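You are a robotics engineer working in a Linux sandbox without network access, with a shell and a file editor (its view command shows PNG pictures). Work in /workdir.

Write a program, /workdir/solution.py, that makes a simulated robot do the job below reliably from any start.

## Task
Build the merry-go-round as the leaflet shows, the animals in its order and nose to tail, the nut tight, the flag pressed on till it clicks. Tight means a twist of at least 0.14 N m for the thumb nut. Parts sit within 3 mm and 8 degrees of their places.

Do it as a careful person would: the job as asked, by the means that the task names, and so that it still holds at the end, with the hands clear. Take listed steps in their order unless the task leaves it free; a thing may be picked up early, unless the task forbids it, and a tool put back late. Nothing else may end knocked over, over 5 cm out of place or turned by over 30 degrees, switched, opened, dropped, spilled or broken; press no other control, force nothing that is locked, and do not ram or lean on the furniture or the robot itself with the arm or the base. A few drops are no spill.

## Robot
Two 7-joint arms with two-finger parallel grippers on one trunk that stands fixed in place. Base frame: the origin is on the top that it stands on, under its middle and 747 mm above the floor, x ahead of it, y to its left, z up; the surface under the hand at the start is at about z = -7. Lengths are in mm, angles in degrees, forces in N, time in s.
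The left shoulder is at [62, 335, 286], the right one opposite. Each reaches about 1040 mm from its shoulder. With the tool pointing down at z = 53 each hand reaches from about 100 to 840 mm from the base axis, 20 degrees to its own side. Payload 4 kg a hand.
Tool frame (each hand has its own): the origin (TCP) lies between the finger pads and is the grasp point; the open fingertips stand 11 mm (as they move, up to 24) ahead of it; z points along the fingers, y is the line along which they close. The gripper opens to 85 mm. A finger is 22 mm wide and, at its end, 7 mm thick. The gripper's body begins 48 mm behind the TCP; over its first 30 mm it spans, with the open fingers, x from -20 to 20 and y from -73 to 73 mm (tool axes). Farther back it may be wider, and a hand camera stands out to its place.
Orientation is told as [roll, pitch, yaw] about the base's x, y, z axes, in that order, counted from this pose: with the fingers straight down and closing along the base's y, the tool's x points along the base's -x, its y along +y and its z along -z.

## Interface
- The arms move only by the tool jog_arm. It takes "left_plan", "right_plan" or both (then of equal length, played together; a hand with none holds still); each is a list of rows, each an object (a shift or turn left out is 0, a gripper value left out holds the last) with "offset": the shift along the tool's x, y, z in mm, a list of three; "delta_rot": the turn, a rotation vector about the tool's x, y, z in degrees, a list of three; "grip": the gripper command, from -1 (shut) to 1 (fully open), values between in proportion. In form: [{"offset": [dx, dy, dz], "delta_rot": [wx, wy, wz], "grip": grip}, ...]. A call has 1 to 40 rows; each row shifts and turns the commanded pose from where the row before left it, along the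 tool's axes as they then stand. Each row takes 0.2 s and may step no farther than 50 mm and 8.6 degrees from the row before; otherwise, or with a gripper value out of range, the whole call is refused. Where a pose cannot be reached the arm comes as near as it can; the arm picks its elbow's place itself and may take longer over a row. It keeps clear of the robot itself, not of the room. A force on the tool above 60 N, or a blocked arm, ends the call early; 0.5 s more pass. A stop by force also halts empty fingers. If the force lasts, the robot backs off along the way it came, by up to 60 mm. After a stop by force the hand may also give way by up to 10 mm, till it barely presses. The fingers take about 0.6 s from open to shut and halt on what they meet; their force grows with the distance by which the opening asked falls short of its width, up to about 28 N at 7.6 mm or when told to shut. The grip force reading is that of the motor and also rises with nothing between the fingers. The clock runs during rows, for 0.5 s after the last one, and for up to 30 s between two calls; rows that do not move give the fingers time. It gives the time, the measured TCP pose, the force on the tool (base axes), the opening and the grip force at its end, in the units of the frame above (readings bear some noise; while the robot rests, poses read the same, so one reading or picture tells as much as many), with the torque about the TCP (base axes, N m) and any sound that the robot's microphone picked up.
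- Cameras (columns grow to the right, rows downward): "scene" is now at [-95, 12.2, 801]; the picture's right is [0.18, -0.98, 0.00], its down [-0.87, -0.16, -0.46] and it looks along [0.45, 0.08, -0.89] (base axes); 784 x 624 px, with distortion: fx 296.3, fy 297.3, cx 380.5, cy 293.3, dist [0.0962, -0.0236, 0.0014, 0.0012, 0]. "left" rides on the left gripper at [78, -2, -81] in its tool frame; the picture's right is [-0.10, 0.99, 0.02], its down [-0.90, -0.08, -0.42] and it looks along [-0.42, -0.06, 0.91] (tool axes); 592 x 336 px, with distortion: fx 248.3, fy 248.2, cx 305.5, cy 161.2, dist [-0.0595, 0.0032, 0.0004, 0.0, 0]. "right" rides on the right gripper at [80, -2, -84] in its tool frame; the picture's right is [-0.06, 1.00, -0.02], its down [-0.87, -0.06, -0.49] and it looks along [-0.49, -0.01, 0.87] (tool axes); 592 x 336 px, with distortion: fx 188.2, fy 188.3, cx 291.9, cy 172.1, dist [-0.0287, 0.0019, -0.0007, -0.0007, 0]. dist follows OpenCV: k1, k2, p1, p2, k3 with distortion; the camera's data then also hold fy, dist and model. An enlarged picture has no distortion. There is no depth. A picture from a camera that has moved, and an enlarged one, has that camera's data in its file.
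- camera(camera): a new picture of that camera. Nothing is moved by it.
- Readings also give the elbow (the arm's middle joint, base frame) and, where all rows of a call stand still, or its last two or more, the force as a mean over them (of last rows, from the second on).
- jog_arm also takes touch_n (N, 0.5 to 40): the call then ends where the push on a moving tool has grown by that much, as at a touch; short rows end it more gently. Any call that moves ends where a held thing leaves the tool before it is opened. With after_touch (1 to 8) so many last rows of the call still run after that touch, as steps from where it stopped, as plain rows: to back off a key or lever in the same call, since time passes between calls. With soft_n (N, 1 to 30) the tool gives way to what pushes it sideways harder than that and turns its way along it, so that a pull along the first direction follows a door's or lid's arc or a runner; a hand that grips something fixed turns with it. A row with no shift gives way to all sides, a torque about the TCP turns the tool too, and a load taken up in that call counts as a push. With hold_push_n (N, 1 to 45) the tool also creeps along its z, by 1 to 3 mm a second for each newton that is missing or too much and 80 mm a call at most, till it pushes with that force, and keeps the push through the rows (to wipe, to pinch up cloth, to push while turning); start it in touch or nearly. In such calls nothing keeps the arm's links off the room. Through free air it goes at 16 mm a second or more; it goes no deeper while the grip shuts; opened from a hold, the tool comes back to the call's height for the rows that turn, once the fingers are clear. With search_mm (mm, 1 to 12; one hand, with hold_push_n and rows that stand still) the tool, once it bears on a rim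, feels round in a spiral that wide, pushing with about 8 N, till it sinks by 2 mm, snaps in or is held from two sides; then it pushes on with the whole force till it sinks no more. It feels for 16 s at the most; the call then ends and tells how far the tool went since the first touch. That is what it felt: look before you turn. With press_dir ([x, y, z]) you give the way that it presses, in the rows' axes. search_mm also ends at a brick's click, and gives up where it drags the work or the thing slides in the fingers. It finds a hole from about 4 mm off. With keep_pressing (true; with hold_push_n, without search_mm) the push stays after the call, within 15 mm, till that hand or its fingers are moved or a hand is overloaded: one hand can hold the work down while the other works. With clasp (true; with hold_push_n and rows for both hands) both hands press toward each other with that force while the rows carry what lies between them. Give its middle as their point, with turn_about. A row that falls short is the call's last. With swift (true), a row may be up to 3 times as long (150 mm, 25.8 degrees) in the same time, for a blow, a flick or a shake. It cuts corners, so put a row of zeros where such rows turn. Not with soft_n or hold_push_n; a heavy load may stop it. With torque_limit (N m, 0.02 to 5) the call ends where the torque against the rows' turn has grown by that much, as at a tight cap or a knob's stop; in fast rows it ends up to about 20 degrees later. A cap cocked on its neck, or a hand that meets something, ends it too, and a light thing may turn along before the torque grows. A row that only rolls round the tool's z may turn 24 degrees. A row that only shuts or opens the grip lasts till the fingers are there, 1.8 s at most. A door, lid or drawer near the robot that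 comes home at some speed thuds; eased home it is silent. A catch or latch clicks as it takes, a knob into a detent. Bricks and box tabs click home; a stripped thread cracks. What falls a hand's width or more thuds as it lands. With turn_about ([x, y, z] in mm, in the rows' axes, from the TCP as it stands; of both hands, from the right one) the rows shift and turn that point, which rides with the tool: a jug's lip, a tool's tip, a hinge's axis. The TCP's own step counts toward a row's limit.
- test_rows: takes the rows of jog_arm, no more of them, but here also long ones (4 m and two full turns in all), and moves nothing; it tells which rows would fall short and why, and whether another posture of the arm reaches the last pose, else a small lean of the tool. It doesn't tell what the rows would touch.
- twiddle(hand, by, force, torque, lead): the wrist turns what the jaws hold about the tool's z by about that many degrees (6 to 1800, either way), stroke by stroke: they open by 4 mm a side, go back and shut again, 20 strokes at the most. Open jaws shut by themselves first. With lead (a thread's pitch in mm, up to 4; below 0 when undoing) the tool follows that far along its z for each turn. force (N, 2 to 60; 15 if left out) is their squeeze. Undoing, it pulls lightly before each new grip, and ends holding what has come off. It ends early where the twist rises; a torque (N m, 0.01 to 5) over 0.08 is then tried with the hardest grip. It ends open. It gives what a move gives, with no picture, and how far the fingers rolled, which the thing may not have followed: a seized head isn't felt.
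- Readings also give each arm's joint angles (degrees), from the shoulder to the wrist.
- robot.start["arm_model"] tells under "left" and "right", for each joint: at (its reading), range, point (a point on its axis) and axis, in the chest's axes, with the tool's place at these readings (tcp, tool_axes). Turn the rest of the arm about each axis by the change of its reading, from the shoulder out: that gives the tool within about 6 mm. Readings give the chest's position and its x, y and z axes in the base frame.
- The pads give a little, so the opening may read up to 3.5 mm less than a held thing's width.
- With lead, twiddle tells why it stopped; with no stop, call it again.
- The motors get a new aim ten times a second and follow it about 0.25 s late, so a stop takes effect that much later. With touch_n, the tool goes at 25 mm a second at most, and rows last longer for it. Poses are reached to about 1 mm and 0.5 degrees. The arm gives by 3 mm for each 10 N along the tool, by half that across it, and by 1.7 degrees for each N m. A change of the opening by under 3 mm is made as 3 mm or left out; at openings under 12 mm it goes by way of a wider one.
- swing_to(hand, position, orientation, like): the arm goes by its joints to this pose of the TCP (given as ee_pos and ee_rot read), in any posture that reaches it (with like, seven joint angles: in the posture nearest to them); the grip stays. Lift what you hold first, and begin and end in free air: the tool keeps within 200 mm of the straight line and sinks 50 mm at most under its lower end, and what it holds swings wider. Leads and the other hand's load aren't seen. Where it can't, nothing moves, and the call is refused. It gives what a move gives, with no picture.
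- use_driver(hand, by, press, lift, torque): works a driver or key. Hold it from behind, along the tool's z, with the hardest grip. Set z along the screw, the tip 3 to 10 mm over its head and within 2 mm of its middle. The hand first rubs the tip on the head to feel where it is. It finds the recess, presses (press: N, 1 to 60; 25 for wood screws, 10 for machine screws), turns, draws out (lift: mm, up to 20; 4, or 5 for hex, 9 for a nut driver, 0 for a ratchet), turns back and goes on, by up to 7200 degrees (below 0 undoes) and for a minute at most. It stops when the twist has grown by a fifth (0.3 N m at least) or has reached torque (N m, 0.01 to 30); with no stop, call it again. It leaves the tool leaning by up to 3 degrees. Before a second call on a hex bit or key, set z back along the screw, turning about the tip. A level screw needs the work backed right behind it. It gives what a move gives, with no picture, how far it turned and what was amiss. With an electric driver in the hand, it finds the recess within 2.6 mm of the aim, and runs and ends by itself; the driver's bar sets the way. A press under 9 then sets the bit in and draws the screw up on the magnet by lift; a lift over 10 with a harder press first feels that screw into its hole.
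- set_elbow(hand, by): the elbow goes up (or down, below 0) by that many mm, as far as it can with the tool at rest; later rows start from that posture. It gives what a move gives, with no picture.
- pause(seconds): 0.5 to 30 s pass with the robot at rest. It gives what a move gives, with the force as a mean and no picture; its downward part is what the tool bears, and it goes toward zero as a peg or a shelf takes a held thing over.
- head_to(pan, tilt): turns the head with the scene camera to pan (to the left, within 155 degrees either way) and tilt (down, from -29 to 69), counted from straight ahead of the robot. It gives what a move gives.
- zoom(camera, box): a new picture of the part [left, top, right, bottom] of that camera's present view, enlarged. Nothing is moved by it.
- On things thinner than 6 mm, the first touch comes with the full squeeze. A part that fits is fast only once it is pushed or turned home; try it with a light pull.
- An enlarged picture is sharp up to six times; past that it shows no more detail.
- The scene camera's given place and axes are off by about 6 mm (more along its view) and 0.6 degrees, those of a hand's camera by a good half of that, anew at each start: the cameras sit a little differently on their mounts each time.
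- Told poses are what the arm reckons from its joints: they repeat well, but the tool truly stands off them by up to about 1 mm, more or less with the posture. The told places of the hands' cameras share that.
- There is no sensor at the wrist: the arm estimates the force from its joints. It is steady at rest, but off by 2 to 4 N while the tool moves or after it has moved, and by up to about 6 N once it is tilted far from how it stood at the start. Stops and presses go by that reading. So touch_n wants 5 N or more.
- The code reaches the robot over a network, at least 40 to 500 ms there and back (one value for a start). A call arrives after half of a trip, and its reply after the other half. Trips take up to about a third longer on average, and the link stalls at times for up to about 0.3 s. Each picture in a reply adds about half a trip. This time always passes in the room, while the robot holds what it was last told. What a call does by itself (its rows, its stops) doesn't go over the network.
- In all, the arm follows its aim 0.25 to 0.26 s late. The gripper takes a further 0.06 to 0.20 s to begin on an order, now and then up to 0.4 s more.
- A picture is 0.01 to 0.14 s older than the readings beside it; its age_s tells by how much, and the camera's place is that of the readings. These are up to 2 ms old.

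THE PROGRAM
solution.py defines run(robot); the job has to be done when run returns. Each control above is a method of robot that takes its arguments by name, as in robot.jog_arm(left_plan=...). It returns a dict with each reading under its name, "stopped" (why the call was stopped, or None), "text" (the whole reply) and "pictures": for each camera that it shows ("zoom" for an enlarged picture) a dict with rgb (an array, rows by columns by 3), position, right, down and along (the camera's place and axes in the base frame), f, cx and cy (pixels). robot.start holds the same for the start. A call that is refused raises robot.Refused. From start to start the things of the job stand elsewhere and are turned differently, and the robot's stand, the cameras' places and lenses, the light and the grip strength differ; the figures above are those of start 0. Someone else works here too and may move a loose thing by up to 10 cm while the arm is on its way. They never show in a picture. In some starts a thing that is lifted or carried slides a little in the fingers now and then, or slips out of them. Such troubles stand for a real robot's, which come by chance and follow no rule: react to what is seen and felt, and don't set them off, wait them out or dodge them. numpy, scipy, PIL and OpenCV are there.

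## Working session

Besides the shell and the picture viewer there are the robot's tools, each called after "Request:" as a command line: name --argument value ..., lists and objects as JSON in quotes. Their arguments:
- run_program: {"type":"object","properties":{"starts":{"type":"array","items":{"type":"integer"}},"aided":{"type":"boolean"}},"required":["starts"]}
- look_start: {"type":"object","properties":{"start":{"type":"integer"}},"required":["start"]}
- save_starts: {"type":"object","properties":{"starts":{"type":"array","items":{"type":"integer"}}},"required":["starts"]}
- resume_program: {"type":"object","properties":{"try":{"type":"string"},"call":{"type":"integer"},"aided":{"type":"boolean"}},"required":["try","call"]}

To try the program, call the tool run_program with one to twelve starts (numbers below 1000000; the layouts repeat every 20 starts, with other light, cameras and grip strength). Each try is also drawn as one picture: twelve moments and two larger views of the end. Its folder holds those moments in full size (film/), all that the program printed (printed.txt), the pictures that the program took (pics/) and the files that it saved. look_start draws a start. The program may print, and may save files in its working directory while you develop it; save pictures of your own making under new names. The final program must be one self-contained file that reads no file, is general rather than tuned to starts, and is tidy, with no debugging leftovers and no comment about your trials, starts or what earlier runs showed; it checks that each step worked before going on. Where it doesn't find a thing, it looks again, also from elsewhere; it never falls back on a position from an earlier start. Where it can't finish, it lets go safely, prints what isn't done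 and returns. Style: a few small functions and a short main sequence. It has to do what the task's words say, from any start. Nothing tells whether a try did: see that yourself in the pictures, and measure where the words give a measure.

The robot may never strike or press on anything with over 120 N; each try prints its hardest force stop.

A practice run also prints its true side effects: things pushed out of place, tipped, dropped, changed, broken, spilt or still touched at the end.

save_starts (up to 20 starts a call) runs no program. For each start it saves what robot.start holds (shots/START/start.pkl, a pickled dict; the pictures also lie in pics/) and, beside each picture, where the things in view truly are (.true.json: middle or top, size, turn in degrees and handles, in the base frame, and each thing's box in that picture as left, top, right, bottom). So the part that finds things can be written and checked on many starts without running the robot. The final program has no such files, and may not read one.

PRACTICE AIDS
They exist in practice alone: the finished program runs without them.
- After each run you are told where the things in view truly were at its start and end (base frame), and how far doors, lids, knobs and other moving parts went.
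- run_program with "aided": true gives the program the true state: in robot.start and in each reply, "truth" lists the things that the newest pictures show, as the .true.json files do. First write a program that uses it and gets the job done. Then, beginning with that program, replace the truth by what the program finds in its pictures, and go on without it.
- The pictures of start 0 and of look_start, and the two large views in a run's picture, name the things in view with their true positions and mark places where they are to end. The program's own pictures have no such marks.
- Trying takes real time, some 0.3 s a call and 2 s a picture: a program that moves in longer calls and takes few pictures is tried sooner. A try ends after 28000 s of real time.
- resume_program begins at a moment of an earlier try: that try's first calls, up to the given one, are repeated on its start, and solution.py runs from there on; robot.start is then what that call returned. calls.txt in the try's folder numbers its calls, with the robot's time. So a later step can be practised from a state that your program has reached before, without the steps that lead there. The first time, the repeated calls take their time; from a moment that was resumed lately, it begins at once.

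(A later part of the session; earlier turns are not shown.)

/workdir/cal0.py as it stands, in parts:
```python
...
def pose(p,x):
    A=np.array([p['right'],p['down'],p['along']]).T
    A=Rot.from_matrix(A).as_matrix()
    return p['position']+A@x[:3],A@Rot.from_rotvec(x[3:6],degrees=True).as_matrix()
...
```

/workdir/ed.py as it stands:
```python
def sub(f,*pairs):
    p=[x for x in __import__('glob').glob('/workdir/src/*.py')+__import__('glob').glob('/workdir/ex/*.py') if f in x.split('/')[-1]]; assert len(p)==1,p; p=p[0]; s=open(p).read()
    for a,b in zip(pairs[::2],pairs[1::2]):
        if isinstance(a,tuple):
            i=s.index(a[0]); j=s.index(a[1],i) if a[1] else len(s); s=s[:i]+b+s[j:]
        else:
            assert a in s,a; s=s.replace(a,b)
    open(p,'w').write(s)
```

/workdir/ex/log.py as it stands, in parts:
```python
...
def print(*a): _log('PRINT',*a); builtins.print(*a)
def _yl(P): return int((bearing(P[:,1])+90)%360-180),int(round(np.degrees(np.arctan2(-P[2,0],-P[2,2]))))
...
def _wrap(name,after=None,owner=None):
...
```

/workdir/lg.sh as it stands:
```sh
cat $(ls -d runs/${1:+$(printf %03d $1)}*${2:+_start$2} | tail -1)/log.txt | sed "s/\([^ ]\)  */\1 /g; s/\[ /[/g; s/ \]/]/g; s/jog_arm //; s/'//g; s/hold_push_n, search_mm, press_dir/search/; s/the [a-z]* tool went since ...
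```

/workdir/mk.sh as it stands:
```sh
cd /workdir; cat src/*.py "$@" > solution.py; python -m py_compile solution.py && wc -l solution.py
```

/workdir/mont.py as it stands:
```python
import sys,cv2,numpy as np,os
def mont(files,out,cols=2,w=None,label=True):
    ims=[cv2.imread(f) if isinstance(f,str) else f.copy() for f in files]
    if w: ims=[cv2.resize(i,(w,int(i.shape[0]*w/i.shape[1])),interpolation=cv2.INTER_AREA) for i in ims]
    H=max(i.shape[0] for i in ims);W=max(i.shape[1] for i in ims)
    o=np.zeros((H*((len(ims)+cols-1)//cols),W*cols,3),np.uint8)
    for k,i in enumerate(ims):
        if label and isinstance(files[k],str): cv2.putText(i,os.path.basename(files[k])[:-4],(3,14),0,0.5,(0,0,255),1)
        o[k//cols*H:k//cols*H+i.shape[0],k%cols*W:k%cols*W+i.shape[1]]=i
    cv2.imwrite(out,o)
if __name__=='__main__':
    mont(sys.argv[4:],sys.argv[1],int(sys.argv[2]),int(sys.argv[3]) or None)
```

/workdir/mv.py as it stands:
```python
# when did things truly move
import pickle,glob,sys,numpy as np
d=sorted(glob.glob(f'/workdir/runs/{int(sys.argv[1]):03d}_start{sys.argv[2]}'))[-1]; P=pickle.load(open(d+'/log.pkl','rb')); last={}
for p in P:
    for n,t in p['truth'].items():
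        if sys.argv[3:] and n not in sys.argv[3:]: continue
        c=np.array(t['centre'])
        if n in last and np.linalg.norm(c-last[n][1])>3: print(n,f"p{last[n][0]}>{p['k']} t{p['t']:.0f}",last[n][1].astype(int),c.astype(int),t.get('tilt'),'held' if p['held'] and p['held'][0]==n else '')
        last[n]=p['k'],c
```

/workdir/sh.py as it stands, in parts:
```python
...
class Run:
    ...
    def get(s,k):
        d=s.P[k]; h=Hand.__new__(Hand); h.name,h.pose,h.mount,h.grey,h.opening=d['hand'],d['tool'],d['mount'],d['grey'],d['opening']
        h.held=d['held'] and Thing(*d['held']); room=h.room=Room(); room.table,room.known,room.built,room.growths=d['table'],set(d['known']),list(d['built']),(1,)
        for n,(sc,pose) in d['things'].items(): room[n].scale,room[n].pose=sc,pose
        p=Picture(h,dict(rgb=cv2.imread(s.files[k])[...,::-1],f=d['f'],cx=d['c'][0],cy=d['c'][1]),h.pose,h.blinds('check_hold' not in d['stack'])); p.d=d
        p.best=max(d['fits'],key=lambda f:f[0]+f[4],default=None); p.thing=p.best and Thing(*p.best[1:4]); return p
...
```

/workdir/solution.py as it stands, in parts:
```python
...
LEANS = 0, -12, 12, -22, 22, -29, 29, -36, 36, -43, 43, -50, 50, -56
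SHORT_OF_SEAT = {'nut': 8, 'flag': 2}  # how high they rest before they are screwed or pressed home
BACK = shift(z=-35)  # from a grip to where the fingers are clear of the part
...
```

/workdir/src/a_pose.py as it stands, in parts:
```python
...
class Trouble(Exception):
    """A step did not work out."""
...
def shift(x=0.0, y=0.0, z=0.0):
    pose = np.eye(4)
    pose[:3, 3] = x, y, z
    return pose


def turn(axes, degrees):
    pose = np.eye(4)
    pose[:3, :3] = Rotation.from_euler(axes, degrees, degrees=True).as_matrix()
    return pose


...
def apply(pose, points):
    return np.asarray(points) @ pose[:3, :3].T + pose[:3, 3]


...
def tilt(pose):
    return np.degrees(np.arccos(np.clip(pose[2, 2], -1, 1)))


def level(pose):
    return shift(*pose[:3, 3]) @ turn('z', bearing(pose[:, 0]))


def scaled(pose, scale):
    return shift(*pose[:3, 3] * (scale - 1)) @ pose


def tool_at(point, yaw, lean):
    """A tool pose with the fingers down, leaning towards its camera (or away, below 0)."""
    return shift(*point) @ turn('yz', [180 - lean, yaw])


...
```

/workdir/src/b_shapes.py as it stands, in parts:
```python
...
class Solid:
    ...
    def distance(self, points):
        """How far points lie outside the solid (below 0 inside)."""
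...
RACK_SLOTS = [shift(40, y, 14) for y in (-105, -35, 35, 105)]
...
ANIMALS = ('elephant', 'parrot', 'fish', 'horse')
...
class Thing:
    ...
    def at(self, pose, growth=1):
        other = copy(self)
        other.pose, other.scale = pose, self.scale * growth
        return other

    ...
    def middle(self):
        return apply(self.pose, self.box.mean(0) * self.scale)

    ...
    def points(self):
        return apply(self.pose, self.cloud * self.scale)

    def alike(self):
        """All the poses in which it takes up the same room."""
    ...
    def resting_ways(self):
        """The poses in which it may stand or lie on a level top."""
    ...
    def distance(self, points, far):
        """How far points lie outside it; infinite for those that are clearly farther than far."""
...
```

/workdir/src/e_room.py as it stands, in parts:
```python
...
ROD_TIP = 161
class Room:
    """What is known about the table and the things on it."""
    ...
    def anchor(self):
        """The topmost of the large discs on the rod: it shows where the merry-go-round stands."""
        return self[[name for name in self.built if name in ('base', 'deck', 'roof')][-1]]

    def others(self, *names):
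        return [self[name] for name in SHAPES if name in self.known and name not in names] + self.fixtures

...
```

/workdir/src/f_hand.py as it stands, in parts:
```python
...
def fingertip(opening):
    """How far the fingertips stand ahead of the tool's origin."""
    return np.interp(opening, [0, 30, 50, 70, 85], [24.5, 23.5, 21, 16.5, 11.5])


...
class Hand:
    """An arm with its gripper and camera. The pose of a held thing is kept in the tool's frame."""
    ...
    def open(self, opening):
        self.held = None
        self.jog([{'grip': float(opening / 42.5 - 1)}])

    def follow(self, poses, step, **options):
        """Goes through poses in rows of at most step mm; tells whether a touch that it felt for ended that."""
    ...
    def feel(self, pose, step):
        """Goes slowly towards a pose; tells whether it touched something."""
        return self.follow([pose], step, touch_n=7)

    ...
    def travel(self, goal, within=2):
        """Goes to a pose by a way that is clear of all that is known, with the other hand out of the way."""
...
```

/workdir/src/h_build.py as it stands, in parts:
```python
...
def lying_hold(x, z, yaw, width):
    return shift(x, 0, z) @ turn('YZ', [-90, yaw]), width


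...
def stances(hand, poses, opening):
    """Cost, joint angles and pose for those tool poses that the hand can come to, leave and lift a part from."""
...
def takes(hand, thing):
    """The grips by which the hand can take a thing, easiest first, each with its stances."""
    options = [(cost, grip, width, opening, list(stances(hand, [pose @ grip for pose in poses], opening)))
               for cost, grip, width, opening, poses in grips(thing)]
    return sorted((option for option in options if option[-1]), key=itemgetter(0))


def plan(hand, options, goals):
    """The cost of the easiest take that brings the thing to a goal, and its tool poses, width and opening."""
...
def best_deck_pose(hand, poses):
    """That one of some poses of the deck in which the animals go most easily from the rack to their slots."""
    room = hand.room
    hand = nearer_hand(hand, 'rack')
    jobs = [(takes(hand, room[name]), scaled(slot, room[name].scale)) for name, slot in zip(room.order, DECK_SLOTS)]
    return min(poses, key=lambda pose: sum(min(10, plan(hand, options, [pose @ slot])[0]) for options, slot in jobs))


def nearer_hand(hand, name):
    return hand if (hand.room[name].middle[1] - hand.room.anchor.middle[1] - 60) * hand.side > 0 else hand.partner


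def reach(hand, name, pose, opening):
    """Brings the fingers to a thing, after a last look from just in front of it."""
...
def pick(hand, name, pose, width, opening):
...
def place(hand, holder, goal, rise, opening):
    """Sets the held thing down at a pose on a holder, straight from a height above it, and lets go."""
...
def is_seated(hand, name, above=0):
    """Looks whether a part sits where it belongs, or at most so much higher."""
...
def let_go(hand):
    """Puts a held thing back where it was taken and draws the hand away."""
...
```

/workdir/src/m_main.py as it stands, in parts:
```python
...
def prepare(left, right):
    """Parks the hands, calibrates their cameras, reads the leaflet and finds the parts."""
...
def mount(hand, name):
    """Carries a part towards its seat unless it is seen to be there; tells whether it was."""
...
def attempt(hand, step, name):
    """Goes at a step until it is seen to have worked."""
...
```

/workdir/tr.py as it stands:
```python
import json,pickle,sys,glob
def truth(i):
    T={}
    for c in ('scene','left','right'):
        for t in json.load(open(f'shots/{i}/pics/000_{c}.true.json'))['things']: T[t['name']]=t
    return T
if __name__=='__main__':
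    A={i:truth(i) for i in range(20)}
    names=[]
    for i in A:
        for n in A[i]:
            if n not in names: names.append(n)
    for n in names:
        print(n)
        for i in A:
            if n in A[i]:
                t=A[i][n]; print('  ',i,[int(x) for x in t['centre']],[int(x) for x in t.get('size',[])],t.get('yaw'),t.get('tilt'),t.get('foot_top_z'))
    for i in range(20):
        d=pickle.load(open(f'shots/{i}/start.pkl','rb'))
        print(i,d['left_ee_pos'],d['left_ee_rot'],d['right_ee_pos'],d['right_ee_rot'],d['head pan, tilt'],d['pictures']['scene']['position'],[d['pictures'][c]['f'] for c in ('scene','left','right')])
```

```bash
cd /workdir && python - <<'E'
from ed import sub
sub('build',"lying_hold(7, 13, 0, 18), ","lying_hold(7, 13, 0, 18), lying_hold(6, 6, 0, 18), ",
('def stopover(','def best_deck_pose'),'''def stopover(hand, thing, options, seats):
    """A plan that puts a thing on the rack, in a slot if it can, so that another grip takes it on from there."""
    room, taker, rack = hand.room, nearer_hand(hand, 'rack'), level(hand.room['rack'].pose)
    way = thing.at(max(thing.resting_ways(), key=lambda way: way[2, :3] @ thing.pose[2, :3]))
    tops = [rack @ scaled(shift(x, y, 14), thing.scale) @ turn('z', yaw) @ shift(*-way.middle[:2]) @ way.alike()[0]
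            for x, y, yaw in product((-5, -35), range(90, -91, -45), range(0, 360, 30))
            if thing.name not in ANIMALS or tilt(way.pose) > 80]
    slots = [rack @ scaled(slot, thing.scale) @ turn('z', yaw) for slot, yaw in product(RACK_SLOTS, (0, 180))]
    slots = [slot for slot in slots if thing.name in ANIMALS and room.gap(thing.at(slot), 'rack') > 5]
    for stop, onward in [(slot, seats) for slot in slots] + [(top, seats + slots) for top in tops
                                                             if room.gap(thing.at(top), 'rack') > 22]:
        first = plan(hand, options, [stop])[1]
        if first and plan(taker, takes(taker, thing.at(stop)), onward)[1]:
            return first


''',
('def carry(','def is_seated'),'''def carry(hand, name):
    """Takes a part to its seat or, where no grip serves at both ends, to a stopover; tells whether there was a way."""
    room, thing = hand.room, hand.room[name]
    seat = room.seat(name) @ shift(z=SHORT_OF_SEAT.get(name, 0))
    if name == 'deck':
        seat = best_deck_pose(hand, [seat @ turn('z', yaw) for yaw in range(0, 360, 15)])
    rise = 20 if name in ANIMALS else room.table + ROD_TIP * thing.scale + 15 - seat[2, 3]
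    options, seats = takes(hand, thing), thing.at(seat).alike()
    holder, way = room.anchor.name, plan(hand, options, seats)[1]
    if way is None:
        holder, way, rise = 'rack', stopover(hand, thing, options, seats), 20
    if way:
        start, end, width, opening = way
        pick(hand, name, start, width, opening)
        place(hand, holder, end @ inv(start) @ thing.pose, rise, opening)
    return bool(way)


def drag(hand, name):
    """Draws a part that cannot be gripped into the open, under the shut fingertips; tells whether there was a way."""
    room, thing = hand.room, hand.room[name]
    top = thing.points[thing.points[:, 2] > thing.points[:, 2].max() - 2].mean(0)
    moves = sorted((apply(turn('z', yaw), [35, 0, 0]) for yaw in range(0, 360, 20)),
                   key=lambda move: -room.gap(thing.at(shift(*move) @ shift(z=1) @ thing.pose)) - move[0] / 4)
    for move in moves[:6]:
        tips = [tool_at(top + [0, 0, 4], yaw, lean) @ shift(-np.clip(lean / 2, -9, 9), 0, -fingertip(0))
                for yaw, lean in product(range(0, 360, 20), LEANS)]
        options = [option for option in stances(hand, tips, 0) if any(stances(hand, [shift(*move) @ option[2]], 0))]
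        if options:
            reach(hand, name, min(options, key=lambda option: option[0] - tilt(option[2]) / 20)[2], 0)
            hand.feel(shift(z=-10) @ hand.pose, 1)
            hand.follow([shift(*move) @ hand.pose], 2, hold_push_n=6, press_dir=(-hand.pose[2, :3]).tolist())
            hand.move(shift(z=30) @ hand.pose, within=2)
            return True
    return False


''')
sub('room','    def put(self, thing):','''    def gap(self, thing, *ignored):
        """How far a thing is from the nearest other one, up to 30 mm."""
        return min(other.distance(thing.points, 30).min(initial=30) for other in self.others(thing.name, *ignored))

    def put(self, thing):''')
sub('main',('def mount(','def reach_from_above'),'''def mount(hand, name):
    """Brings a part nearer to its seat unless it is seen to be there; tells whether it was."""
    room = hand.room
    if is_seated(hand, name, SHORT_OF_SEAT.get(name, 0)):
        room.built.append(name)
        if name == 'deck':
            room.put(room[name].at(best_deck_pose(hand, room[name].alike())))
        return True
    if not any(means(each, name) for means, each in product((carry, drag), (hand, hand.partner))):
        raise Trouble(f'the {name} cannot be taken as it lies')
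    return False


''',('def attempt(',None),'''def attempt(hand, step, name):
    """Goes at a step until it is seen to have worked; tells whether it has."""
    for _ in range(8):
        try:
            if step(nearer_hand(hand, name), name):
                return True
        except Trouble as trouble:
            print(f'Trying again: {trouble}.')
            for each in hand, hand.partner:
                with suppress(Trouble):
                    let_go(each)
    return False


def run(robot):
    room = Room()
    left, right = Hand(robot, room, 'left'), Hand(robot, room, 'right')
    left.partner, right.partner = right, left
    try:
        prepare(left, right)
        steps = [(mount, name) for name in ('collar', 'deck', *room.order, 'column', 'roof', 'nut')]
        steps += [(tighten, 'nut'), (mount, 'flag'), (press, 'flag')] + [(is_seated, name) for name in room.order]
        while steps and attempt(right, *steps[0]):
            steps.pop(0)
        print('Not done: ' + ', '.join(f'{step.__name__} {name}' for step, name in steps) if steps else 'All done.')
        for hand in left, right:
            hand.travel(hand.parking)
    except Trouble as trouble:
        print(f'Stopped: {trouble}.')
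''')
sub('pose','from copy import copy','from contextlib import suppress\nfrom copy import copy')
sub('build','''    if hand.opening > 3:
        hand.open(min(85, hand.opening + 8))
    hand.move(hand.pose @ BACK, within=2)
''','''    if hand.pose[2, 3] < 250:
        hand.open(min(85, hand.opening + 8))
        hand.move(hand.pose @ BACK, within=2)
''')
sub('hand','''        self.partner.travel(self.partner.parking)
''','''        if goal is not self.parking:
            self.partner.travel(self.partner.parking)
''')
sub('log',"_wrap('travel',None,Hand)","_wrap('travel',None,Hand)\n_wrap('drag',lambda r,h,n:f'{n} {r} {_yl(h.pose)}')")
E
bash mk.sh ex/log.py
```

```text
1289 solution.py
```

Request:
run_program --starts '[1,2,3,7,17,19]' --aided true

```text
start 1: the program ran to its end; ended at 620 s after 265 calls; force stops 0; side effects: mgr horse is still touched; picture: runs/026_start1/film.png
truly, at the start (base frame, mm): merry-go-round base middle [249.0, 9.0, 72.0], turned -79.0 degrees; round deck middle [253.0, 415.0, 17.0], turned 91.0 degrees; cone roof middle [294.0, 241.0, 19.0], turned -74.0 degrees; wooden horse middle [405.0, -361.0, 30.0], turned 12.0 degrees; wooden elephant middle [359.0, -167.0, 27.0], turned -168.0 degrees; wooden parrot middle [374.0, -232.0, 29.0], turned 17.0 degrees; wooden fish middle [390.0, -296.0, 29.0], turned 12.0 degrees; brass collar middle [399.0, -52.0, 1.0], turned -87.0 degrees; wooden column middle [281.0, -262.0, 30.0], turned 58.0 degrees; thumb nut middle [371.0, 1.0, 2.0], turned 116.0 degrees; wooden flag middle [208.0, -221.0, 8.0], turned 57.0 degrees; leaflet middle [549.0, 18.0, 129.0], turned -85.0 degrees; printed napkin middle [612.0, -362.0, 29.0], its own corners [[646.0, -334.0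, 4.0], [636.0, -433.0, 10.0], [526.0, -323.0, 40.0], [597.0, -279.0, -4.0]], 18% lying open; plywood board middle [288.0, 307.0, 0.0], turned -81.0 degrees; plywood rack middle [345.0, -272.0, 3.0], turned -78.0 degrees
truly, at the end (base frame, mm): merry-go-round base middle [249.0, 9.0, 72.0], turned -79.0 degrees; round deck middle [248.0, 9.0, 38.0], turned 103.0 degrees; cone roof middle [279.0, 241.0, 19.0], turned -75.0 degrees; wooden horse middle [283.0, 35.0, 74.0], turned 125.0 degrees; wooden elephant middle [359.0, -167.0, 27.0], turned -168.0 degrees; wooden parrot middle [374.0, -232.0, 29.0], turned 17.0 degrees; wooden fish middle [390.0, -296.0, 29.0], turned 12.0 degrees; brass collar middle [249.0, 9.0, 20.0], turned -63.0 degrees; wooden column middle [281.0, -262.0, 30.0], turned 58.0 degrees; thumb nut middle [371.0, 1.0, 2.0], turned 116.0 degrees; wooden flag middle [208.0, -221.0, 8.0], turned 57.0 degrees; plywood board middle [275.0, 307.0, 0.0], turned -83.0 degrees; leaflet middle [549.0, 18.0, 129.0], turned -85.0 degrees; yellow t-shirt middle [477.0, 446.0, 28.0], its own corners (two of the hem, then the upper outer ends) [[555.0, 459.0, 1.0], [484.0, 446.0, 1.0], [419.0, 540.0, 1.0], [539.0, 376.0, 1.0]], the middle of its top edge [390.0, 464.0, 5.0], 21% lying open; plastic tub middle [476.0, 457.0, 40.0], turned -86.0 degrees; plywood rack middle [345.0, -272.0, 3.0], turned -78.0 degrees
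Trying again: the right hand has no clear way.
Trying again: the right hand has no clear way.
Trying again: the right hand has no clear way.
Trying again: the right hand has no clear way.
Trying again: the right hand has no clear way.
Trying again: the right hand has no clear way.
Trying again: the right hand has no clear way.
Trying again: the right hand has no clear way.
Not done: mount horse, mount elephant, mount parrot, mount fish, mount column, mount roof, mount nut, tighten nut, mount flag, press flag, g horse, g elephant, g parrot, g fish
Stopped: the right hand has no clear way.

start 2: the simulator could not run this start; take another

start 3: the program ran to its end; ended at 551 s after 220 calls; force stops 0; side effects: none; picture: runs/026_start3/film.png
truly, at the start (base frame, mm): merry-go-round base middle [239.0, 60.0, 66.0], turned -92.0 degrees; round deck middle [305.0, 442.0, 13.0], turned 15.0 degrees; cone roof middle [300.0, 289.0, 15.0], turned 61.0 degrees; wooden horse middle [322.0, -193.0, 25.0], turned 172.0 degrees; wooden elephant middle [329.0, -129.0, 22.0], turned 172.0 degrees; wooden parrot middle [314.0, -257.0, 24.0], turned 170.0 degrees; wooden fish middle [305.0, -321.0, 24.0], turned 172.0 degrees; brass collar middle [70.0, -138.0, -3.0], turned 116.0 degrees; wooden column middle [247.0, -197.0, 25.0], turned -86.0 degrees; thumb nut middle [370.0, -256.0, -2.0], turned -9.0 degrees; wooden flag middle [254.0, -373.0, -2.0], turned -26.0 degrees; printed napkin middle [519.0, -368.0, 25.0], its own corners [[557.0, -347.0, -1.0], [529.0, -442.0, 6.0], [442.0, -313.0, 36.0], [519.0, -283.0, -8.0]], 18% lying open; leaflet middle [525.0, 41.0, 125.0], turned -97.0 degrees; plywood rack middle [281.0,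 -220.0, -2.0], turned -98.0 degrees
truly, at the end (base frame, mm): merry-go-round base middle [239.0, 60.0, 66.0], turned -92.0 degrees; round deck middle [305.0, 442.0, 13.0], turned 15.0 degrees; cone roof middle [300.0, 289.0, 15.0], turned 61.0 degrees; wooden horse middle [322.0, -193.0, 25.0], turned 172.0 degrees; wooden elephant middle [329.0, -129.0, 22.0], turned 172.0 degrees; wooden parrot middle [314.0, -257.0, 24.0], turned 170.0 degrees; wooden fish middle [305.0, -321.0, 24.0], turned 172.0 degrees; brass collar middle [239.0, 60.0, 15.0], turned 68.0 degrees; wooden column middle [247.0, -197.0, 25.0], turned -86.0 degrees; thumb nut middle [370.0, -256.0, -2.0], turned -9.0 degrees; wooden flag middle [254.0, -373.0, -2.0], turned -26.0 degrees; printed napkin middle [519.0, -368.0, 25.0], its own corners [[557.0, -347.0, -1.0], [529.0, -442.0, 6.0], [442.0, -313.0, 36.0], [519.0, -283.0, -8.0]], 18% lying open; yellow t-shirt middle [544.0, 440.0, 28.0], its own corners (two of the hem, then the upper outer ends) [[623.0, 439.0, -3.0], [551.0, 436.0, -3.0], [502.0, 542.0, -3.0], [593.0, 359.0, -3.0]], the middle of its top edge [462.0, 469.0, 1.0], 20% lying open; plywood board middle [312.0, 374.0, -4.0], turned -80.0 degrees; plastic tub middle [548.0, 449.0, 37.0], turned -94.0 degrees; plywood rack middle [281.0, -220.0, -2.0], turned -98.0 degrees
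Trying again: the fingers met something on their way to the deck.
Trying again: the deck is no longer where it was.
Trying again: the deck is no longer where it was.
Trying again: the deck is no longer where it was.
Trying again: the deck is no longer where it was.
Trying again: the deck is no longer where it was.
Trying again: the deck is no longer where it was.
Trying again: the deck is no longer where it was.
Not done: mount deck, mount horse, mount elephant, mount parrot, mount fish, mount column, mount roof, mount nut, tighten nut, mount flag, press flag, g horse, g elephant, g parrot, g fish

start 7: the simulator could not run this start; take another

start 17: the program ran to its end; ended at 696 s after 351 calls; force stops 0; side effects: mgr roof is still touched; picture: runs/026_start17/film.png
truly, at the start (base frame, mm): merry-go-round base middle [259.0, 101.0, 86.0], turned -84.0 degrees; round deck middle [274.0, 265.0, 22.0], turned 180.0 degrees; cone roof middle [252.0, 580.0, 22.0], turned -180.0 degrees; wooden horse middle [377.0, -119.0, 38.0], turned -175.0 degrees; wooden elephant middle [368.0, -43.0, 35.0], turned -173.0 degrees; wooden parrot middle [384.0, -194.0, 37.0], turned 5.0 degrees; wooden fish middle [393.0, -270.0, 36.0], turned -175.0 degrees; brass collar middle [191.0, -349.0, 4.0], turned 81.0 degrees; wooden column middle [310.0, -115.0, 38.0], turned 125.0 degrees; thumb nut middle [191.0, -69.0, 6.0], turned 163.0 degrees; wooden flag middle [325.0, -5.0, 14.0], turned 34.0 degrees; leaflet middle [552.0, 102.0, 132.0], turned -88.0 degrees; plywood board middle [302.0, 395.0, 3.0], turned -85.0 degrees; yellow t-shirt middle [520.0, 527.0, 35.0], its own corners (two of the hem, then the upper outer ends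) [[599.0, 538.0, 4.0], [528.0, 524.0, 4.0], [463.0, 620.0, 4.0], [582.0, 455.0, 4.0]], the middle of its top edge [435.0, 542.0, 8.0], 20% lying open; plastic tub middle [523.0, 536.0, 42.0], turned -85.0 degrees; plywood rack middle [338.0, -160.0, 7.0], turned -85.0 degrees
truly, at the end (base frame, mm): merry-go-round base middle [259.0, 101.0, 86.0], turned -84.0 degrees; round deck middle [259.0, 101.0, 47.0], turned 148.0 degrees; cone roof middle [252.0, 580.0, 22.0], turned -180.0 degrees; wooden horse middle [288.0, 147.0, 66.0], turned 147.0 degrees; wooden elephant middle [212.0, 128.0, 63.0], turned -121.0 degrees; wooden parrot middle [229.0, 56.0, 65.0], turned -32.0 degrees; wooden fish middle [305.0, 72.0, 64.0], turned 57.0 degrees; wooden column middle [259.0, 101.0, 86.0], turned 119.0 degrees; thumb nut middle [191.0, -69.0, 6.0], turned 163.0 degrees; wooden flag middle [325.0, -5.0, 14.0], turned 34.0 degrees; plywood board middle [302.0, 394.0, 3.0], turned -85.0 degrees; yellow t-shirt middle [522.0, 533.0, 35.0], its own corners (two of the hem, then the upper outer ends) [[601.0, 544.0, 4.0], [529.0, 530.0, 4.0], [465.0, 628.0, 4.0], [583.0, 461.0, 4.0]], the middle of its top edge [437.0, 549.0, 8.0], 21% lying open; plastic tub middle [525.0, 543.0, 42.0], turned -86.0 degrees; printed napkin middle [602.0, -277.0, 32.0], its own corners [[637.0, -251.0, 6.0], [624.0, -349.0, 13.0], [518.0, -235.0, 43.0], [590.0, -194.0, -1.0]], 18% lying open; plywood rack middle [338.0, -161.0, 7.0], turned -85.0 degrees
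Trying again: the left hand has no clear way.
Trying again: the left hand has no clear way.
Trying again: the left hand has no clear way.
Trying again: the left hand has no clear way.
Trying again: the left hand has no clear way.
Trying again: the left hand has no clear way.
Trying again: the left hand has no clear way.
Trying again: the left hand has no clear way.
Not done: mount roof, mount nut, tighten nut, mount flag, press flag, g horse, g elephant, g parrot, g fish
Stopped: the left hand has no clear way.

start 19: the simulator could not run this start; take another
```

```bash
cd /workdir; ls runs/026*; python mv.py 26 1 tub board roof; bash lg.sh 26 1 | grep -v "is_seated .* False \[-\?[0-9]\{2,3\}" | sed -n '1,3p;14,48p'; echo; python mv.py 26 17 tub; bash lg.sh 26 3 | grep -v "is_seated .* False \[-\?[0-9]\{2,3\}" | sed -n '14,32p'
```

```text
runs/026_start1:
calls.txt
film
film.png
log.pkl
log.txt
pics
printed.txt
solution.py

runs/026_start17:
calls.txt
film
film.png
log.pkl
log.txt
pics
printed.txt
solution.py

runs/026_start19:
log.txt
pics
printed.txt
solution.py

runs/026_start2:
log.txt
pics
printed.txt
solution.py

runs/026_start3:
calls.txt
film
film.png
log.pkl
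log.txt
pics
printed.txt
solution.py

runs/026_start7:
log.txt
pics
printed.txt
solution.py
tub p57>58 t287 [505 449  40] [493 454  40] 0 
roof p58>59 t305 [294 241  19] [279 241  19] 0 
board p58>59 t305 [288 307   0] [275 307   0] 0 
tub p58>61 t352 [493 454  40] [476 457  40] 0 
78 calibrate right s=0.951 table -4.2 [247.9 9 72.3] y0 t0.0 err[-1.1 0 0.3] y-79 t0
84 read_leaflet [horse, elephant, parrot, fish]
138 calibrate left s=0.951 table -3.7 [248.4 9.2 72.9] y1 t0.0 err[-0.6 0.2 0.9] y-79 t0
228 place base
234 locate collar p54 0.96 [248.7 9.1 20.1] y43 t0.2 err[-0.3 0.1 0.1] y-46 t0
234 glance base True p55 0.88 d[-0.4 0.7 -0.2] y0.5
234 is_seated collar True [0.2 -0.6 0.5 -0 0.2 -7.8]
248 locate deck p57 0.94 [253.2 415.2 17.7] y91 t0.2 err[0.2 0.2 0.7] y91 t0
248 is_seated deck False [4.8 405.6 -20 -0.1 -0.1 0.7]
287 glance deck True p58 0.75 d[0.1 0.1 -0] y90.5
294 #125 [touch_n] [262.3 412.1 41.5] F [1 1.9 -0.1] w 42.4 
296 pick deck (162, 43) w27.5 [9.3 -0.6 24.2]
305 glance base True p59 0.92 d[0.2 -1.2 -0] y0.5
305 check_hold p60 0.52 0.20 d[0 0 -0 -0 0 -0] [248.3 9.4 177.3] y135 t0.1 err[8.3 4.4 0.3] y133 t0
314 #135 [touch_n] [256.7 11.9 186.3] F [-1.4 1.2 -1.6] w 27.5 : TOUCH
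325 #136 [search] [262.7 17.6 167.5] F [-0.2 -1.4 0.6] w 27.5 went: [5.7, 5.8, -18.7] : SANK
327 #137 [touch_n] [262.9 17.7 167.2] F [-0.2 -0.3 -2.2] w 27.5 : TOUCH
338 #138 [search] [265.4 18.3 87.5] F [0.5 -0.6 -0.4] w 27.5 went: [1.7, 0.4, -73.4]
342 #139 [touch_n] [265.7 17.9 60.4] F [0.1 1.1 0.5] w 27.5 : TOUCH
342 lower True (-153, 46)
344 place base
357 locate deck p62 0.88 [248.8 8.8 37.7] y132 t0.4 err[-0.2 -0.2 -0.3] y132 t0
357 glance base True p63 0.73 d[-1 0.5 -0.1] y0.5
357 is_seated deck True [1.3 -0.2 0.2 -0.2 -0.4 42.3]
383 locate horse p65 0.82 [404.9 -360.2 30.4] y13 t0.1 err[-0.1 0.8 0.4] y12 t0
399 glance horse True p66 0.91 d[-0.8 -0.6 -0] y12.4
406 #161 [touch_n] [427.4 -356.8 42.7] F [0.6 0 0.3] w 23.2 
408 pick horse (12, -14) w9.7 [20 1 18.1]
417 glance deck True p67 0.92 d[-0.3 -0.2 0] y42.3
422 check_hold p68 0.55 0.22 d[6.1 -0.5 -3.9 0.6 -18.9 0.2] [284.7 39.8 70.1] y133 t18.9 err[-1.3 -0.2 9.1] y133 t32
430 #173 [touch_n] [264.3 62.1 78.7] F [1.1 -1.8 -0.2] w 9.7 : TOUCH
447 #174 [search] [265.6 59.2 73.5] F [5.4 -0.1 6] w 9.7 went: [1.0, -3.3, -4.8]
449 #175 [touch_n] [264.7 58.6 73.6] F [1.3 -0.3 1.3] w 9.7 : TOUCH
466 #176 [search] [264.7 59.4 72.5] F [1.6 -3 2.4] w 9.7 went: [0.8, 1.1, -0.9]
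468 #177 [touch_n] [263.6 59.4 72.6] F [0.3 -2.5 -0.6] w 9.7 : TOUCH
485 #178 [search] [263.6 60.3 71.8] F [4.1 -2.4 7.1] w 9.7 went: [-0.5, 1.4, -0.8]
485 lower False (127, -33)
489 glance deck True p69 0.56 d[-0.3 -0.6 -0.5] y41.0

tub p56>58 t254 [523 536  42] [523 542  42] 0 
204 place base
208 locate collar p77 0.94 [239.5 59.7 15.3] y-57 t0.3 err[0.5 -0.3 0.3] y68 t0
208 glance base True p78 0.93 d[-0.3 0.1 0.2] y-0.5
208 is_seated collar True [0.3 -0.2 0.1 -0.1 0.2 -4.2]
219 locate deck p80 0.95 [303.6 442 13] y15 t0.1 err[-1.4 -0 0] y15 t0
254 glance deck True p81 0.83 d[0.3 0.1 0] y15.0
259 #153 [touch_n] [319.4 441.1 47.7] F [0.5 0.5 0.8] w 41.4 : TOUCH
259 pick TROUBLE the fingers met something on their way to the deck
259 PRINT Trying again: the fingers met something on their way to the deck.
266 locate deck p83 0.95 [304.1 441.9 13.8] y15 t0.3 err[-0.9 -0.1 0.8] y15 t0
301 glance deck False p84 0.07 d[0 0 0] y15.0
301 pick TROUBLE the deck is no longer where it was
301 PRINT Trying again: the deck is no longer where it was.
308 locate deck p86 0.92 [304.4 442 13.4] y15 t0.8 err[-0.6 0 0.4] y15 t0
342 glance deck False p87 0.04 d[0 0 0] y14.6
342 pick TROUBLE the deck is no longer where it was
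342 PRINT Trying again: the deck is no longer where it was.
349 locate deck p89 0.95 [303.7 442.2 13.2] y15 t0.1 err[-1.3 0.2 0.2] y15 t0
383 glance deck False p90 0.06 d[0 0 0] y15.0
```

```bash
cd /workdir && for s in 2 7 19; do echo == $s; cat runs/026_start$s/printed.txt | tail -3 | cut -c1-300; X=zzz bash lg.sh 26 $s | tail -3; done; for s in 17 2 7 19; do bash lg.sh 26 $s | grep "pick \|check_hold"; done; free -m; python - <<'E'
from tr import truth
import numpy as np
for i in range(20):
    T={k.split()[-1]:v for k,v in truth(i).items()}
    f=lambda n:(f"{n[:4]} {int(T[n]['centre'][0])},{int(T[n]['centre'][1])}"+(f" y{int(T[n]['yaw'])} {[int(x) for x in T[n]['size']]}" if n=='tub' else '')) if n in T else '-'
    print(i,*[f(n) for n in('base','deck','roof','tub','napkin','rack')],T.get('napkin',{}).get('size','') if i<2 else '',sep=' | ')
E
python sh.py 3 26:3 81 84 26:1 58 60 68 69
```

```text
== 2
708 spot l elephant p172 0.35 NO
718 spot l elephant p177 0.19 NO
723 spot l elephant p182 0.00 NO
== 7
Trying again: the horse does not go home.
688 #262 [touch_n] [321.8 -79.9 84.8] F [1.6 -1.1 2.4] w 9.7 : TOUCH
705 #263 [search] [322 -79.9 83.8] F [-0.5 0.2 9.7] w 9.7 went: [0.6, -0.1, -0.7]
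705 lower False (-50, -33)
== 19
Trying again: the horse cannot be made out.
Trying again: the horse cannot be made out.
Trying again: not found: horse.
785 spot r horse p366 0.24 NO
785 spot l horse p371 0.00 NO
785 spot r horse p376 0.17 NO
165 pick collar (178, 43) w27.9 [7.2 0.3 21.9]
173 check_hold p52 0.92 0.92 d[-1.3 -0 -0.4 -0.1 -0 -0] [259.4 99.7 193.1] y-9 t0.1 err[0.4 -0.3 0.1] y62 t0
262 pick deck (-143, 50) w32.0 [14.9 2.1 12.4]
269 check_hold p60 0.72 0.72 d[-0.8 1.1 0.1 0.2 -0 0.3] [259.9 102.2 204.3] y-30 t0.1 err[0.9 -0.8 -0.7] y149 t0
353 pick horse (5, -22) w10.8 [11.5 0.6 24]
364 check_hold p68 0.85 0.85 d[-0.4 -0.1 -0.8 -0.1 0.6 0.1] [289.6 146.8 84.1] y146 t0.4 err[1.6 -0.2 1.1] y146 t0
418 pick elephant (-173, -15) w10.8 [10.7 -0.3 24.8]
430 check_hold p76 0.94 0.91 d[2.2 0.2 -1.6 -0.6 -2.2 -0.6] [212.3 127.1 80.7] y-124 t2.2 err[-0.7 -0.9 -1.3] y-123 t0
488 pick parrot (4, -22) w10.8 [11.7 0.3 25.4]
500 check_hold p84 0.92 0.92 d[-0.5 0.1 -0 0.1 0.5 -0.3] [228.5 57 83.3] y-35 t0.5 err[0.5 -0 -0.7] y-34 t0
558 pick fish (-85, 30) w52.8 [4.1 1 12.3]
571 check_hold p92 0.93 0.92 d[0.6 -0.3 -0.3 -1.7 0.3 -0.3] [303.7 70.7 83.3] y56 t1.9 err[0.7 -0.3 0.3] y56 t1
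622 pick column (-31, -35) w22.0 [-11.4 0.9 27.5]
629 check_hold p100 0.91 0.91 d[-0.4 -0.1 -0.1 0.4 0.3 0] [259 101 212.2] y-7 t0.6 err[1 0 0.2] y119 t1
690 pick roof (152, 27) w32.4 [12.2 -0.3 29.6]
171 pick collar (-118, 37) w24.9 [7.2 0.7 23.2]
177 check_hold p57 0.89 0.88 d[-0.6 0.4 -0 0 -0.4 -0] [262.2 -147.8 171.9] y-58 t0.5 err[0.2 0.2 -0.1] y-60 t1
261 pick deck (31, -36) w28.8 [-8.4 0.7 23.9]
268 check_hold p65 0.90 0.90 d[0.2 -0.7 0.3 -0 -0.2 -0.1] [263.7 -147.8 180.2] y15 t0.3 err[0.7 0.2 -0.8] y-165 t0
342 pick horse (177, 22) w9.6 [-10.4 0.5 25.3]
352 check_hold p73 0.85 0.85 d[-1 -0.5 0.5 0.1 -0.2 -0.1] [310 -137.7 76.4] y105 t0.4 err[0 -0.7 0.4] y104 t0
176 pick collar (112, 36) w24.9 [6.6 0.3 23.3]
184 check_hold p51 0.93 0.92 d[0.2 0.1 -0.1 -0.2 0 -0] [270.5 -84.1 173.2] y52 t0.5 err[-0.5 0.9 0.2] y29 t1
280 pick deck (1, -36) w28.9 [-8.8 0 24.4]
288 check_hold p59 0.90 0.90 d[0.1 -0.1 0.1 0.2 -0 -0] [270.8 -85.5 180.6] y120 t0.2 err[-0.2 0.5 -0.4] y30 t0
371 pick horse (-5, -29) w9.7 [8.6 -0.2 27.2]
383 check_hold p68 0.79 0.59 d[1.5 -0.2 2.7 1 -2.5 1.6] [313.1 -61.5 77.9] y121 t2.8 err[1.1 0.5 1.9] y120 t0
456 check_hold p70 0.92 0.91 d[0.1 -0.1 1 -0.2 -1.2 -0.1] [312 -61.7 76.8] y120 t1.3 err[1 1.3 1.8] y119 t1
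528 check_hold p72 0.87 0.87 d[-0 0 0.1 0 -0.4 0.1] [311.8 -61.3 76.2] y120 t0.6 err[0.8 0.7 1.2] y119 t1
632 pick horse (-7, -29) w9.7 [8.8 0.2 27.4]
645 check_hold p79 0.91 0.67 d[-1.5 -0.2 1.3 0.7 3.8 1.1] [310.5 -60.5 76.9] y123 t3.8 err[0.5 0.5 3.9] y122 t4
179 pick collar (-142, 36) w24.1 [7.5 0.4 23.3]
188 check_hold p50 0.91 0.91 d[-1.2 0 -0.3 -0.3 -0.4 -0] [256 -71.9 166.7] y-16 t0.9 err[-1 0.1 -0.3] y-14 t1
284 pick deck (43, -36) w27.4 [-8.8 0.5 24.9]
293 check_hold p58 0.87 0.87 d[0.1 -0.5 0.9 -0.5 0.2 0.6] [258.1 -73.3 175.9] y16 t0.6 err[0.1 -0.3 -0.1] y106 t0
377 pick horse (177, 29) w9.6 [-8.2 -0.2 27.1]
390 check_hold p66 0.84 0.42 d[3.3 0.2 -1.9 0.3 -1.6 1.3] [273.1 -116.5 71.9] y17 t1.7 err[2.1 1.5 0.9] y16 t4
               total        used        free      shared  buff/cache   available
Mem:            3984         347        3258          13         611        3637
Swap:              0           0           0
0 | base 280,15 | deck 336,220 | roof 217,384 | - | napk 594,-407 | rack 325,-255 | 
1 | base 249,9 | deck 253,415 | roof 294,241 | - | napk 612,-362 | rack 345,-272 | 
2 | base 263,-149 | deck 291,57 | roof 258,238 | - | napk 572,-541 | rack 326,-380 | 
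3 | base 239,60 | deck 305,442 | roof 300,289 | - | napk 519,-368 | rack 281,-220 | 
4 | base 284,5 | deck 306,183 | roof 275,370 | - | napk 607,-384 | rack 343,-238 | 
5 | base 285,83 | deck 343,481 | roof 323,279 | - | napk 599,-316 | rack 348,-186 | 
6 | base 195,124 | deck 195,480 | roof 219,315 | - | napk 529,-267 | rack 283,-114 | 
7 | base 270,-86 | deck 301,130 | roof 283,360 | - | napk 549,-488 | rack 318,-325 | 
8 | base 267,-17 | deck 311,179 | roof 298,363 | - | napk 621,-376 | rack 371,-245 | 
9 | base 258,95 | deck 227,518 | roof 317,320 | - | napk 578,-311 | rack 329,-166 | 
10 | base 266,-11 | deck 261,181 | roof 233,393 | tub 549,399 y-88 [298, 222, 88] | napk 589,-418 | rack 340,-273 | 
11 | base 257,-89 | deck 335,155 | roof 245,347 | - | napk 592,-475 | rack 334,-333 | 
12 | base 280,71 | deck 349,458 | roof 341,264 | - | napk 606,-329 | rack 350,-187 | 
13 | base 286,43 | deck 324,430 | roof 299,223 | - | napk 628,-344 | rack 374,-226 | 
14 | base 244,65 | deck 225,473 | roof 256,244 | - | napk 552,-340 | rack 284,-191 | 
15 | base 263,-51 | deck 365,308 | roof 325,138 | - | napk 530,-474 | rack 312,-293 | 
16 | base 311,65 | deck 344,232 | roof 362,424 | - | napk 588,-359 | rack 350,-214 | 
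17 | base 259,101 | deck 274,265 | roof 252,580 | tub 523,536 y-85 [331, 251, 86] | - | rack 338,-160 | 
18 | base 270,47 | deck 382,241 | roof 350,405 | - | napk 540,-394 | rack 296,-201 | 
19 | base 258,-72 | deck 325,136 | roof 342,349 | - | napk 524,-525 | rack 296,-371 | 
```

View /workdir/v/a.png

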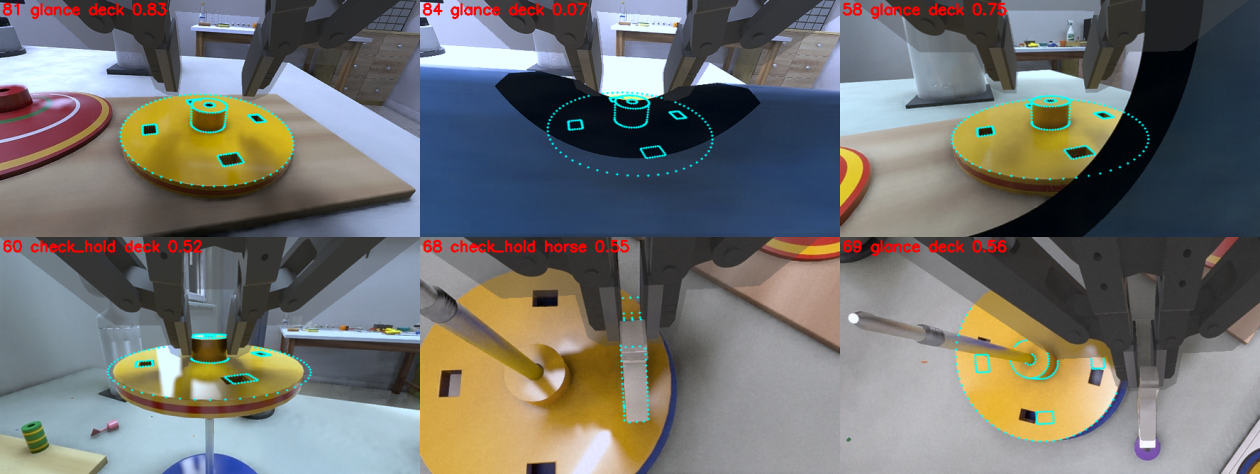

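```bash
cd /workdir && bash lg.sh 26 7 | awk '$1>=340 && $1<=540' | cut -c1-150; echo; bash lg.sh 26 19 | awk '$1>=350 && $1<=470' | cut -c1-150;  echo; X="set_elbow" bash lg.sh 26 2 | awk '$1>=350 && $1<=420' | cut -c1-150; X=zz bash lg.sh 26 2 | grep "spot . eleph" | head -2
```

```text
350 locate horse p65 0.87 [360.2 -295.1 32.3] y174 t0.4 err[1.2 -0.1 -0.7] y174 t0
350 is_seated horse False [-227.3 74.1 -24.4 -0.2 0.3 54.2]
364 glance horse True p66 0.85 d[-0.8 0.2 -0] y174.2
370 #162 [touch_n] [379.6 -296.9 51.7] F [2.1 0.4 -0.4] w 23.2 
371 pick horse (-5, -29) w9.7 [8.6 -0.2 27.2]
378 glance deck True p67 0.91 d[0.6 -1.5 -0.7] y29.8
383 check_hold p68 0.79 0.59 d[1.5 -0.2 2.7 1 -2.5 1.6] [313.1 -61.5 77.9] y121 t2.8 err[1.1 0.5 1.9] y120 t0
389 #175 [touch_n] [321 -81 84.7] F [0.7 -0.7 1.4] w 9.7 : TOUCH
406 #176 [search] [321.8 -81.4 83.7] F [-2.3 -2 8.1] w 9.7 went: [0.7, -0.5, -0.7]
408 #177 [touch_n] [322.8 -81.3 83.8] F [-0.3 -0.1 2] w 9.7 : TOUCH
425 #178 [search] [324.3 -81.3 83.3] F [2.6 -0.2 7.8] w 9.7 went: [1.2, 0.3, -0.4]
426 #179 [touch_n] [323.5 -81.7 83.4] F [2.6 -1 0.8] w 9.7 : TOUCH
444 #180 [search] [322.7 -82 82.9] F [-1.1 -1.5 8.7] w 9.7 went: [-0.3, -0.4, -0.2]
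444 lower False (-56, -27)
451 glance deck True p69 0.61 d[-1 0.4 -0.1] y30.2
456 check_hold p70 0.92 0.91 d[0.1 -0.1 1 -0.2 -1.2 -0.1] [312 -61.7 76.8] y120 t1.3 err[1 1.3 1.8] y119 t1
462 #195 [touch_n] [320.6 -79.6 83.9] F [2.6 -0.1 1.6] w 9.7 : TOUCH
480 #196 [search] [320.7 -78.7 83.4] F [2.8 0.8 8.6] w 9.7 went: [0.1, 1.0, -0.1]
481 #197 [touch_n] [320.4 -78.6 83.7] F [1.9 0.3 3] w 9.7 : TOUCH
498 #198 [search] [320.7 -77.2 83.3] F [2.5 0.1 9.3] w 9.7 went: [0.1, 1.3, -0.2]
500 #199 [touch_n] [319.9 -77.7 83.5] F [1.5 0.4 3.8] w 9.7 : TOUCH
517 #200 [search] [319.3 -77.4 82.8] F [-3.1 -0.2 8.2] w 9.7 went: [-0.2, -0.3, -0.5]
517 lower False (-59, -26)
523 glance deck True p71 0.55 d[-0.2 -0.1 -0.2] y29.9
528 check_hold p72 0.87 0.87 d[-0 0 0.1 0 -0.4 0.1] [311.8 -61.3 76.2] y120 t0.6 err[0.8 0.7 1.2] y119 t1
534 #214 [touch_n] [320 -78.8 83.5] F [0.8 0.9 3.5] w 9.7 : TOUCH

362 locate horse p63 0.71 [319.8 -473 30.5] y-4 t0.6 err[-0.2 0 0.5] y-5 t0
362 is_seated horse False [-48.8 -355.5 -23.7 0.4 -0.4 -19.5]
369 glance horse True p64 0.77 d[1.5 -0.3 -0] y-3.0
376 #164 [touch_n] [340.9 -474.7 50.2] F [2.4 1.7 -1] w 22.9 
377 pick horse (177, 29) w9.6 [-8.2 -0.2 27.1]
386 glance deck True p65 0.86 d[-0.2 -0.4 -0.6] y-74.5
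390 check_hold p66 0.84 0.42 d[3.3 0.2 -1.9 0.3 -1.6 1.3] [273.1 -116.5 71.9] y17 t1.7 err[2.1 1.5 0.9] y16 t4
397 #176 [touch_n] [288 -113.6 84.1] F [2 0.8 0] w 9.2 : TOUCH
414 #177 [search] [292.9 -114.2 75.7] F [-0.3 6.6 6.5] w 9.2 went: [4.6, -0.4, -8.0]
416 #178 [touch_n] [293.7 -113.6 74.8] F [0.2 1.1 -0.7] w 9.2 : TOUCH
416 lower True (-165, 31)
418 place deck

352 check_hold p73 0.85 0.85 d[-1 -0.5 0.5 0.1 -0.2 -0.1] [310 -137.7 76.4] y105 t0.4 err[0 -0.7 0.4] y104 t0
358 #178 [touch_n] [313.4 -153.9 74.8] F [1.3 0.5 -0.2] w 9.6 : TOUCH
358 lower True (104, 22)
361 place deck
364 look horse (159, 15) p74 0.83
368 look horse (-139, 15) p75 0.86
368 locate horse p75 0.85 [308.6 -135.4 57] y105 t0.2 err[-0.4 -0.4 1] y105 t0
368 glance deck True p76 0.84 d[-0.9 -0.6 0] y15.9
368 is_seated horse True [0.5 -0.6 1.3 -0.1 0.2 -0.5]
372 look elephant (-139, 15) p77 0.83
376 look elephant (139, 15) p78 0.81
376 locate elephant p78 0.82 [365.2 -280.2 29.6] y180 t0.6 err[0.2 -0.2 1.6] y180 t0
376 is_seated elephant False [-65.8 202.8 -23.6 0 0.6 -16.3]
394 glance elephant True p79 0.92 d[0.2 -0.1 -0] y179.5
400 #196 [touch_n] [354.3 -280.4 84.2] F [-0.2 0.3 -0.5] w 0.0 
402 #197 [touch_n] [355.3 -280.3 79.2] F [-0.5 0.5 0.1] w 0.0 : TOUCH
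407 #198 [hold_push_n, press_dir] [390 -280.4 76.1] F [-1.4 0.4 5.1] w 0.0 
409 drag elephant True (-179, 7)
411 look elephant (139, 15) p80 0.80
416 look elephant (-140, 15) p81 0.82
416 locate elephant p81 0.81 [365.5 -280.4 29.3] y179 t0.5 err[-0.5 -0.4 1.3] y179 t0
416 is_seated elephant False [-66.1 203 -23.9 0 0.5 -17.2]
141 spot r elephant p43 0.00 [364.7 -281 30] y179 t0.6 err[-0.3 -1 2] y180 t0
648 spot r elephant p101 0.00 NO
```

```bash
cd /workdir && cat > raw.py <<'E'
import glob,sys,cv2
from mont import mont
ims=[]; cols=int(sys.argv[1])
for a in sys.argv[2:]:
    if ':' in a:
        r,s=a.split(':'); F=sorted(glob.glob(f'/workdir/runs/{int(r):03d}_start{s}/pics/*zoom*.png'),key=lambda f:int(f.split('/')[-1].split('_')[0])); continue
    im=cv2.imread(F[int(a)])[::-1,::-1].copy(); cv2.putText(im,a,(3,20),0,.7,(0,0,255),2); ims.append(im)
mont(ims,'v/a.png',cols,min(592,1260//cols))
E
ls runs/026_start7/pics | wc -l; python raw.py 3 26:7 66 67 68 69 70 26:19 66
```

```text
170
```

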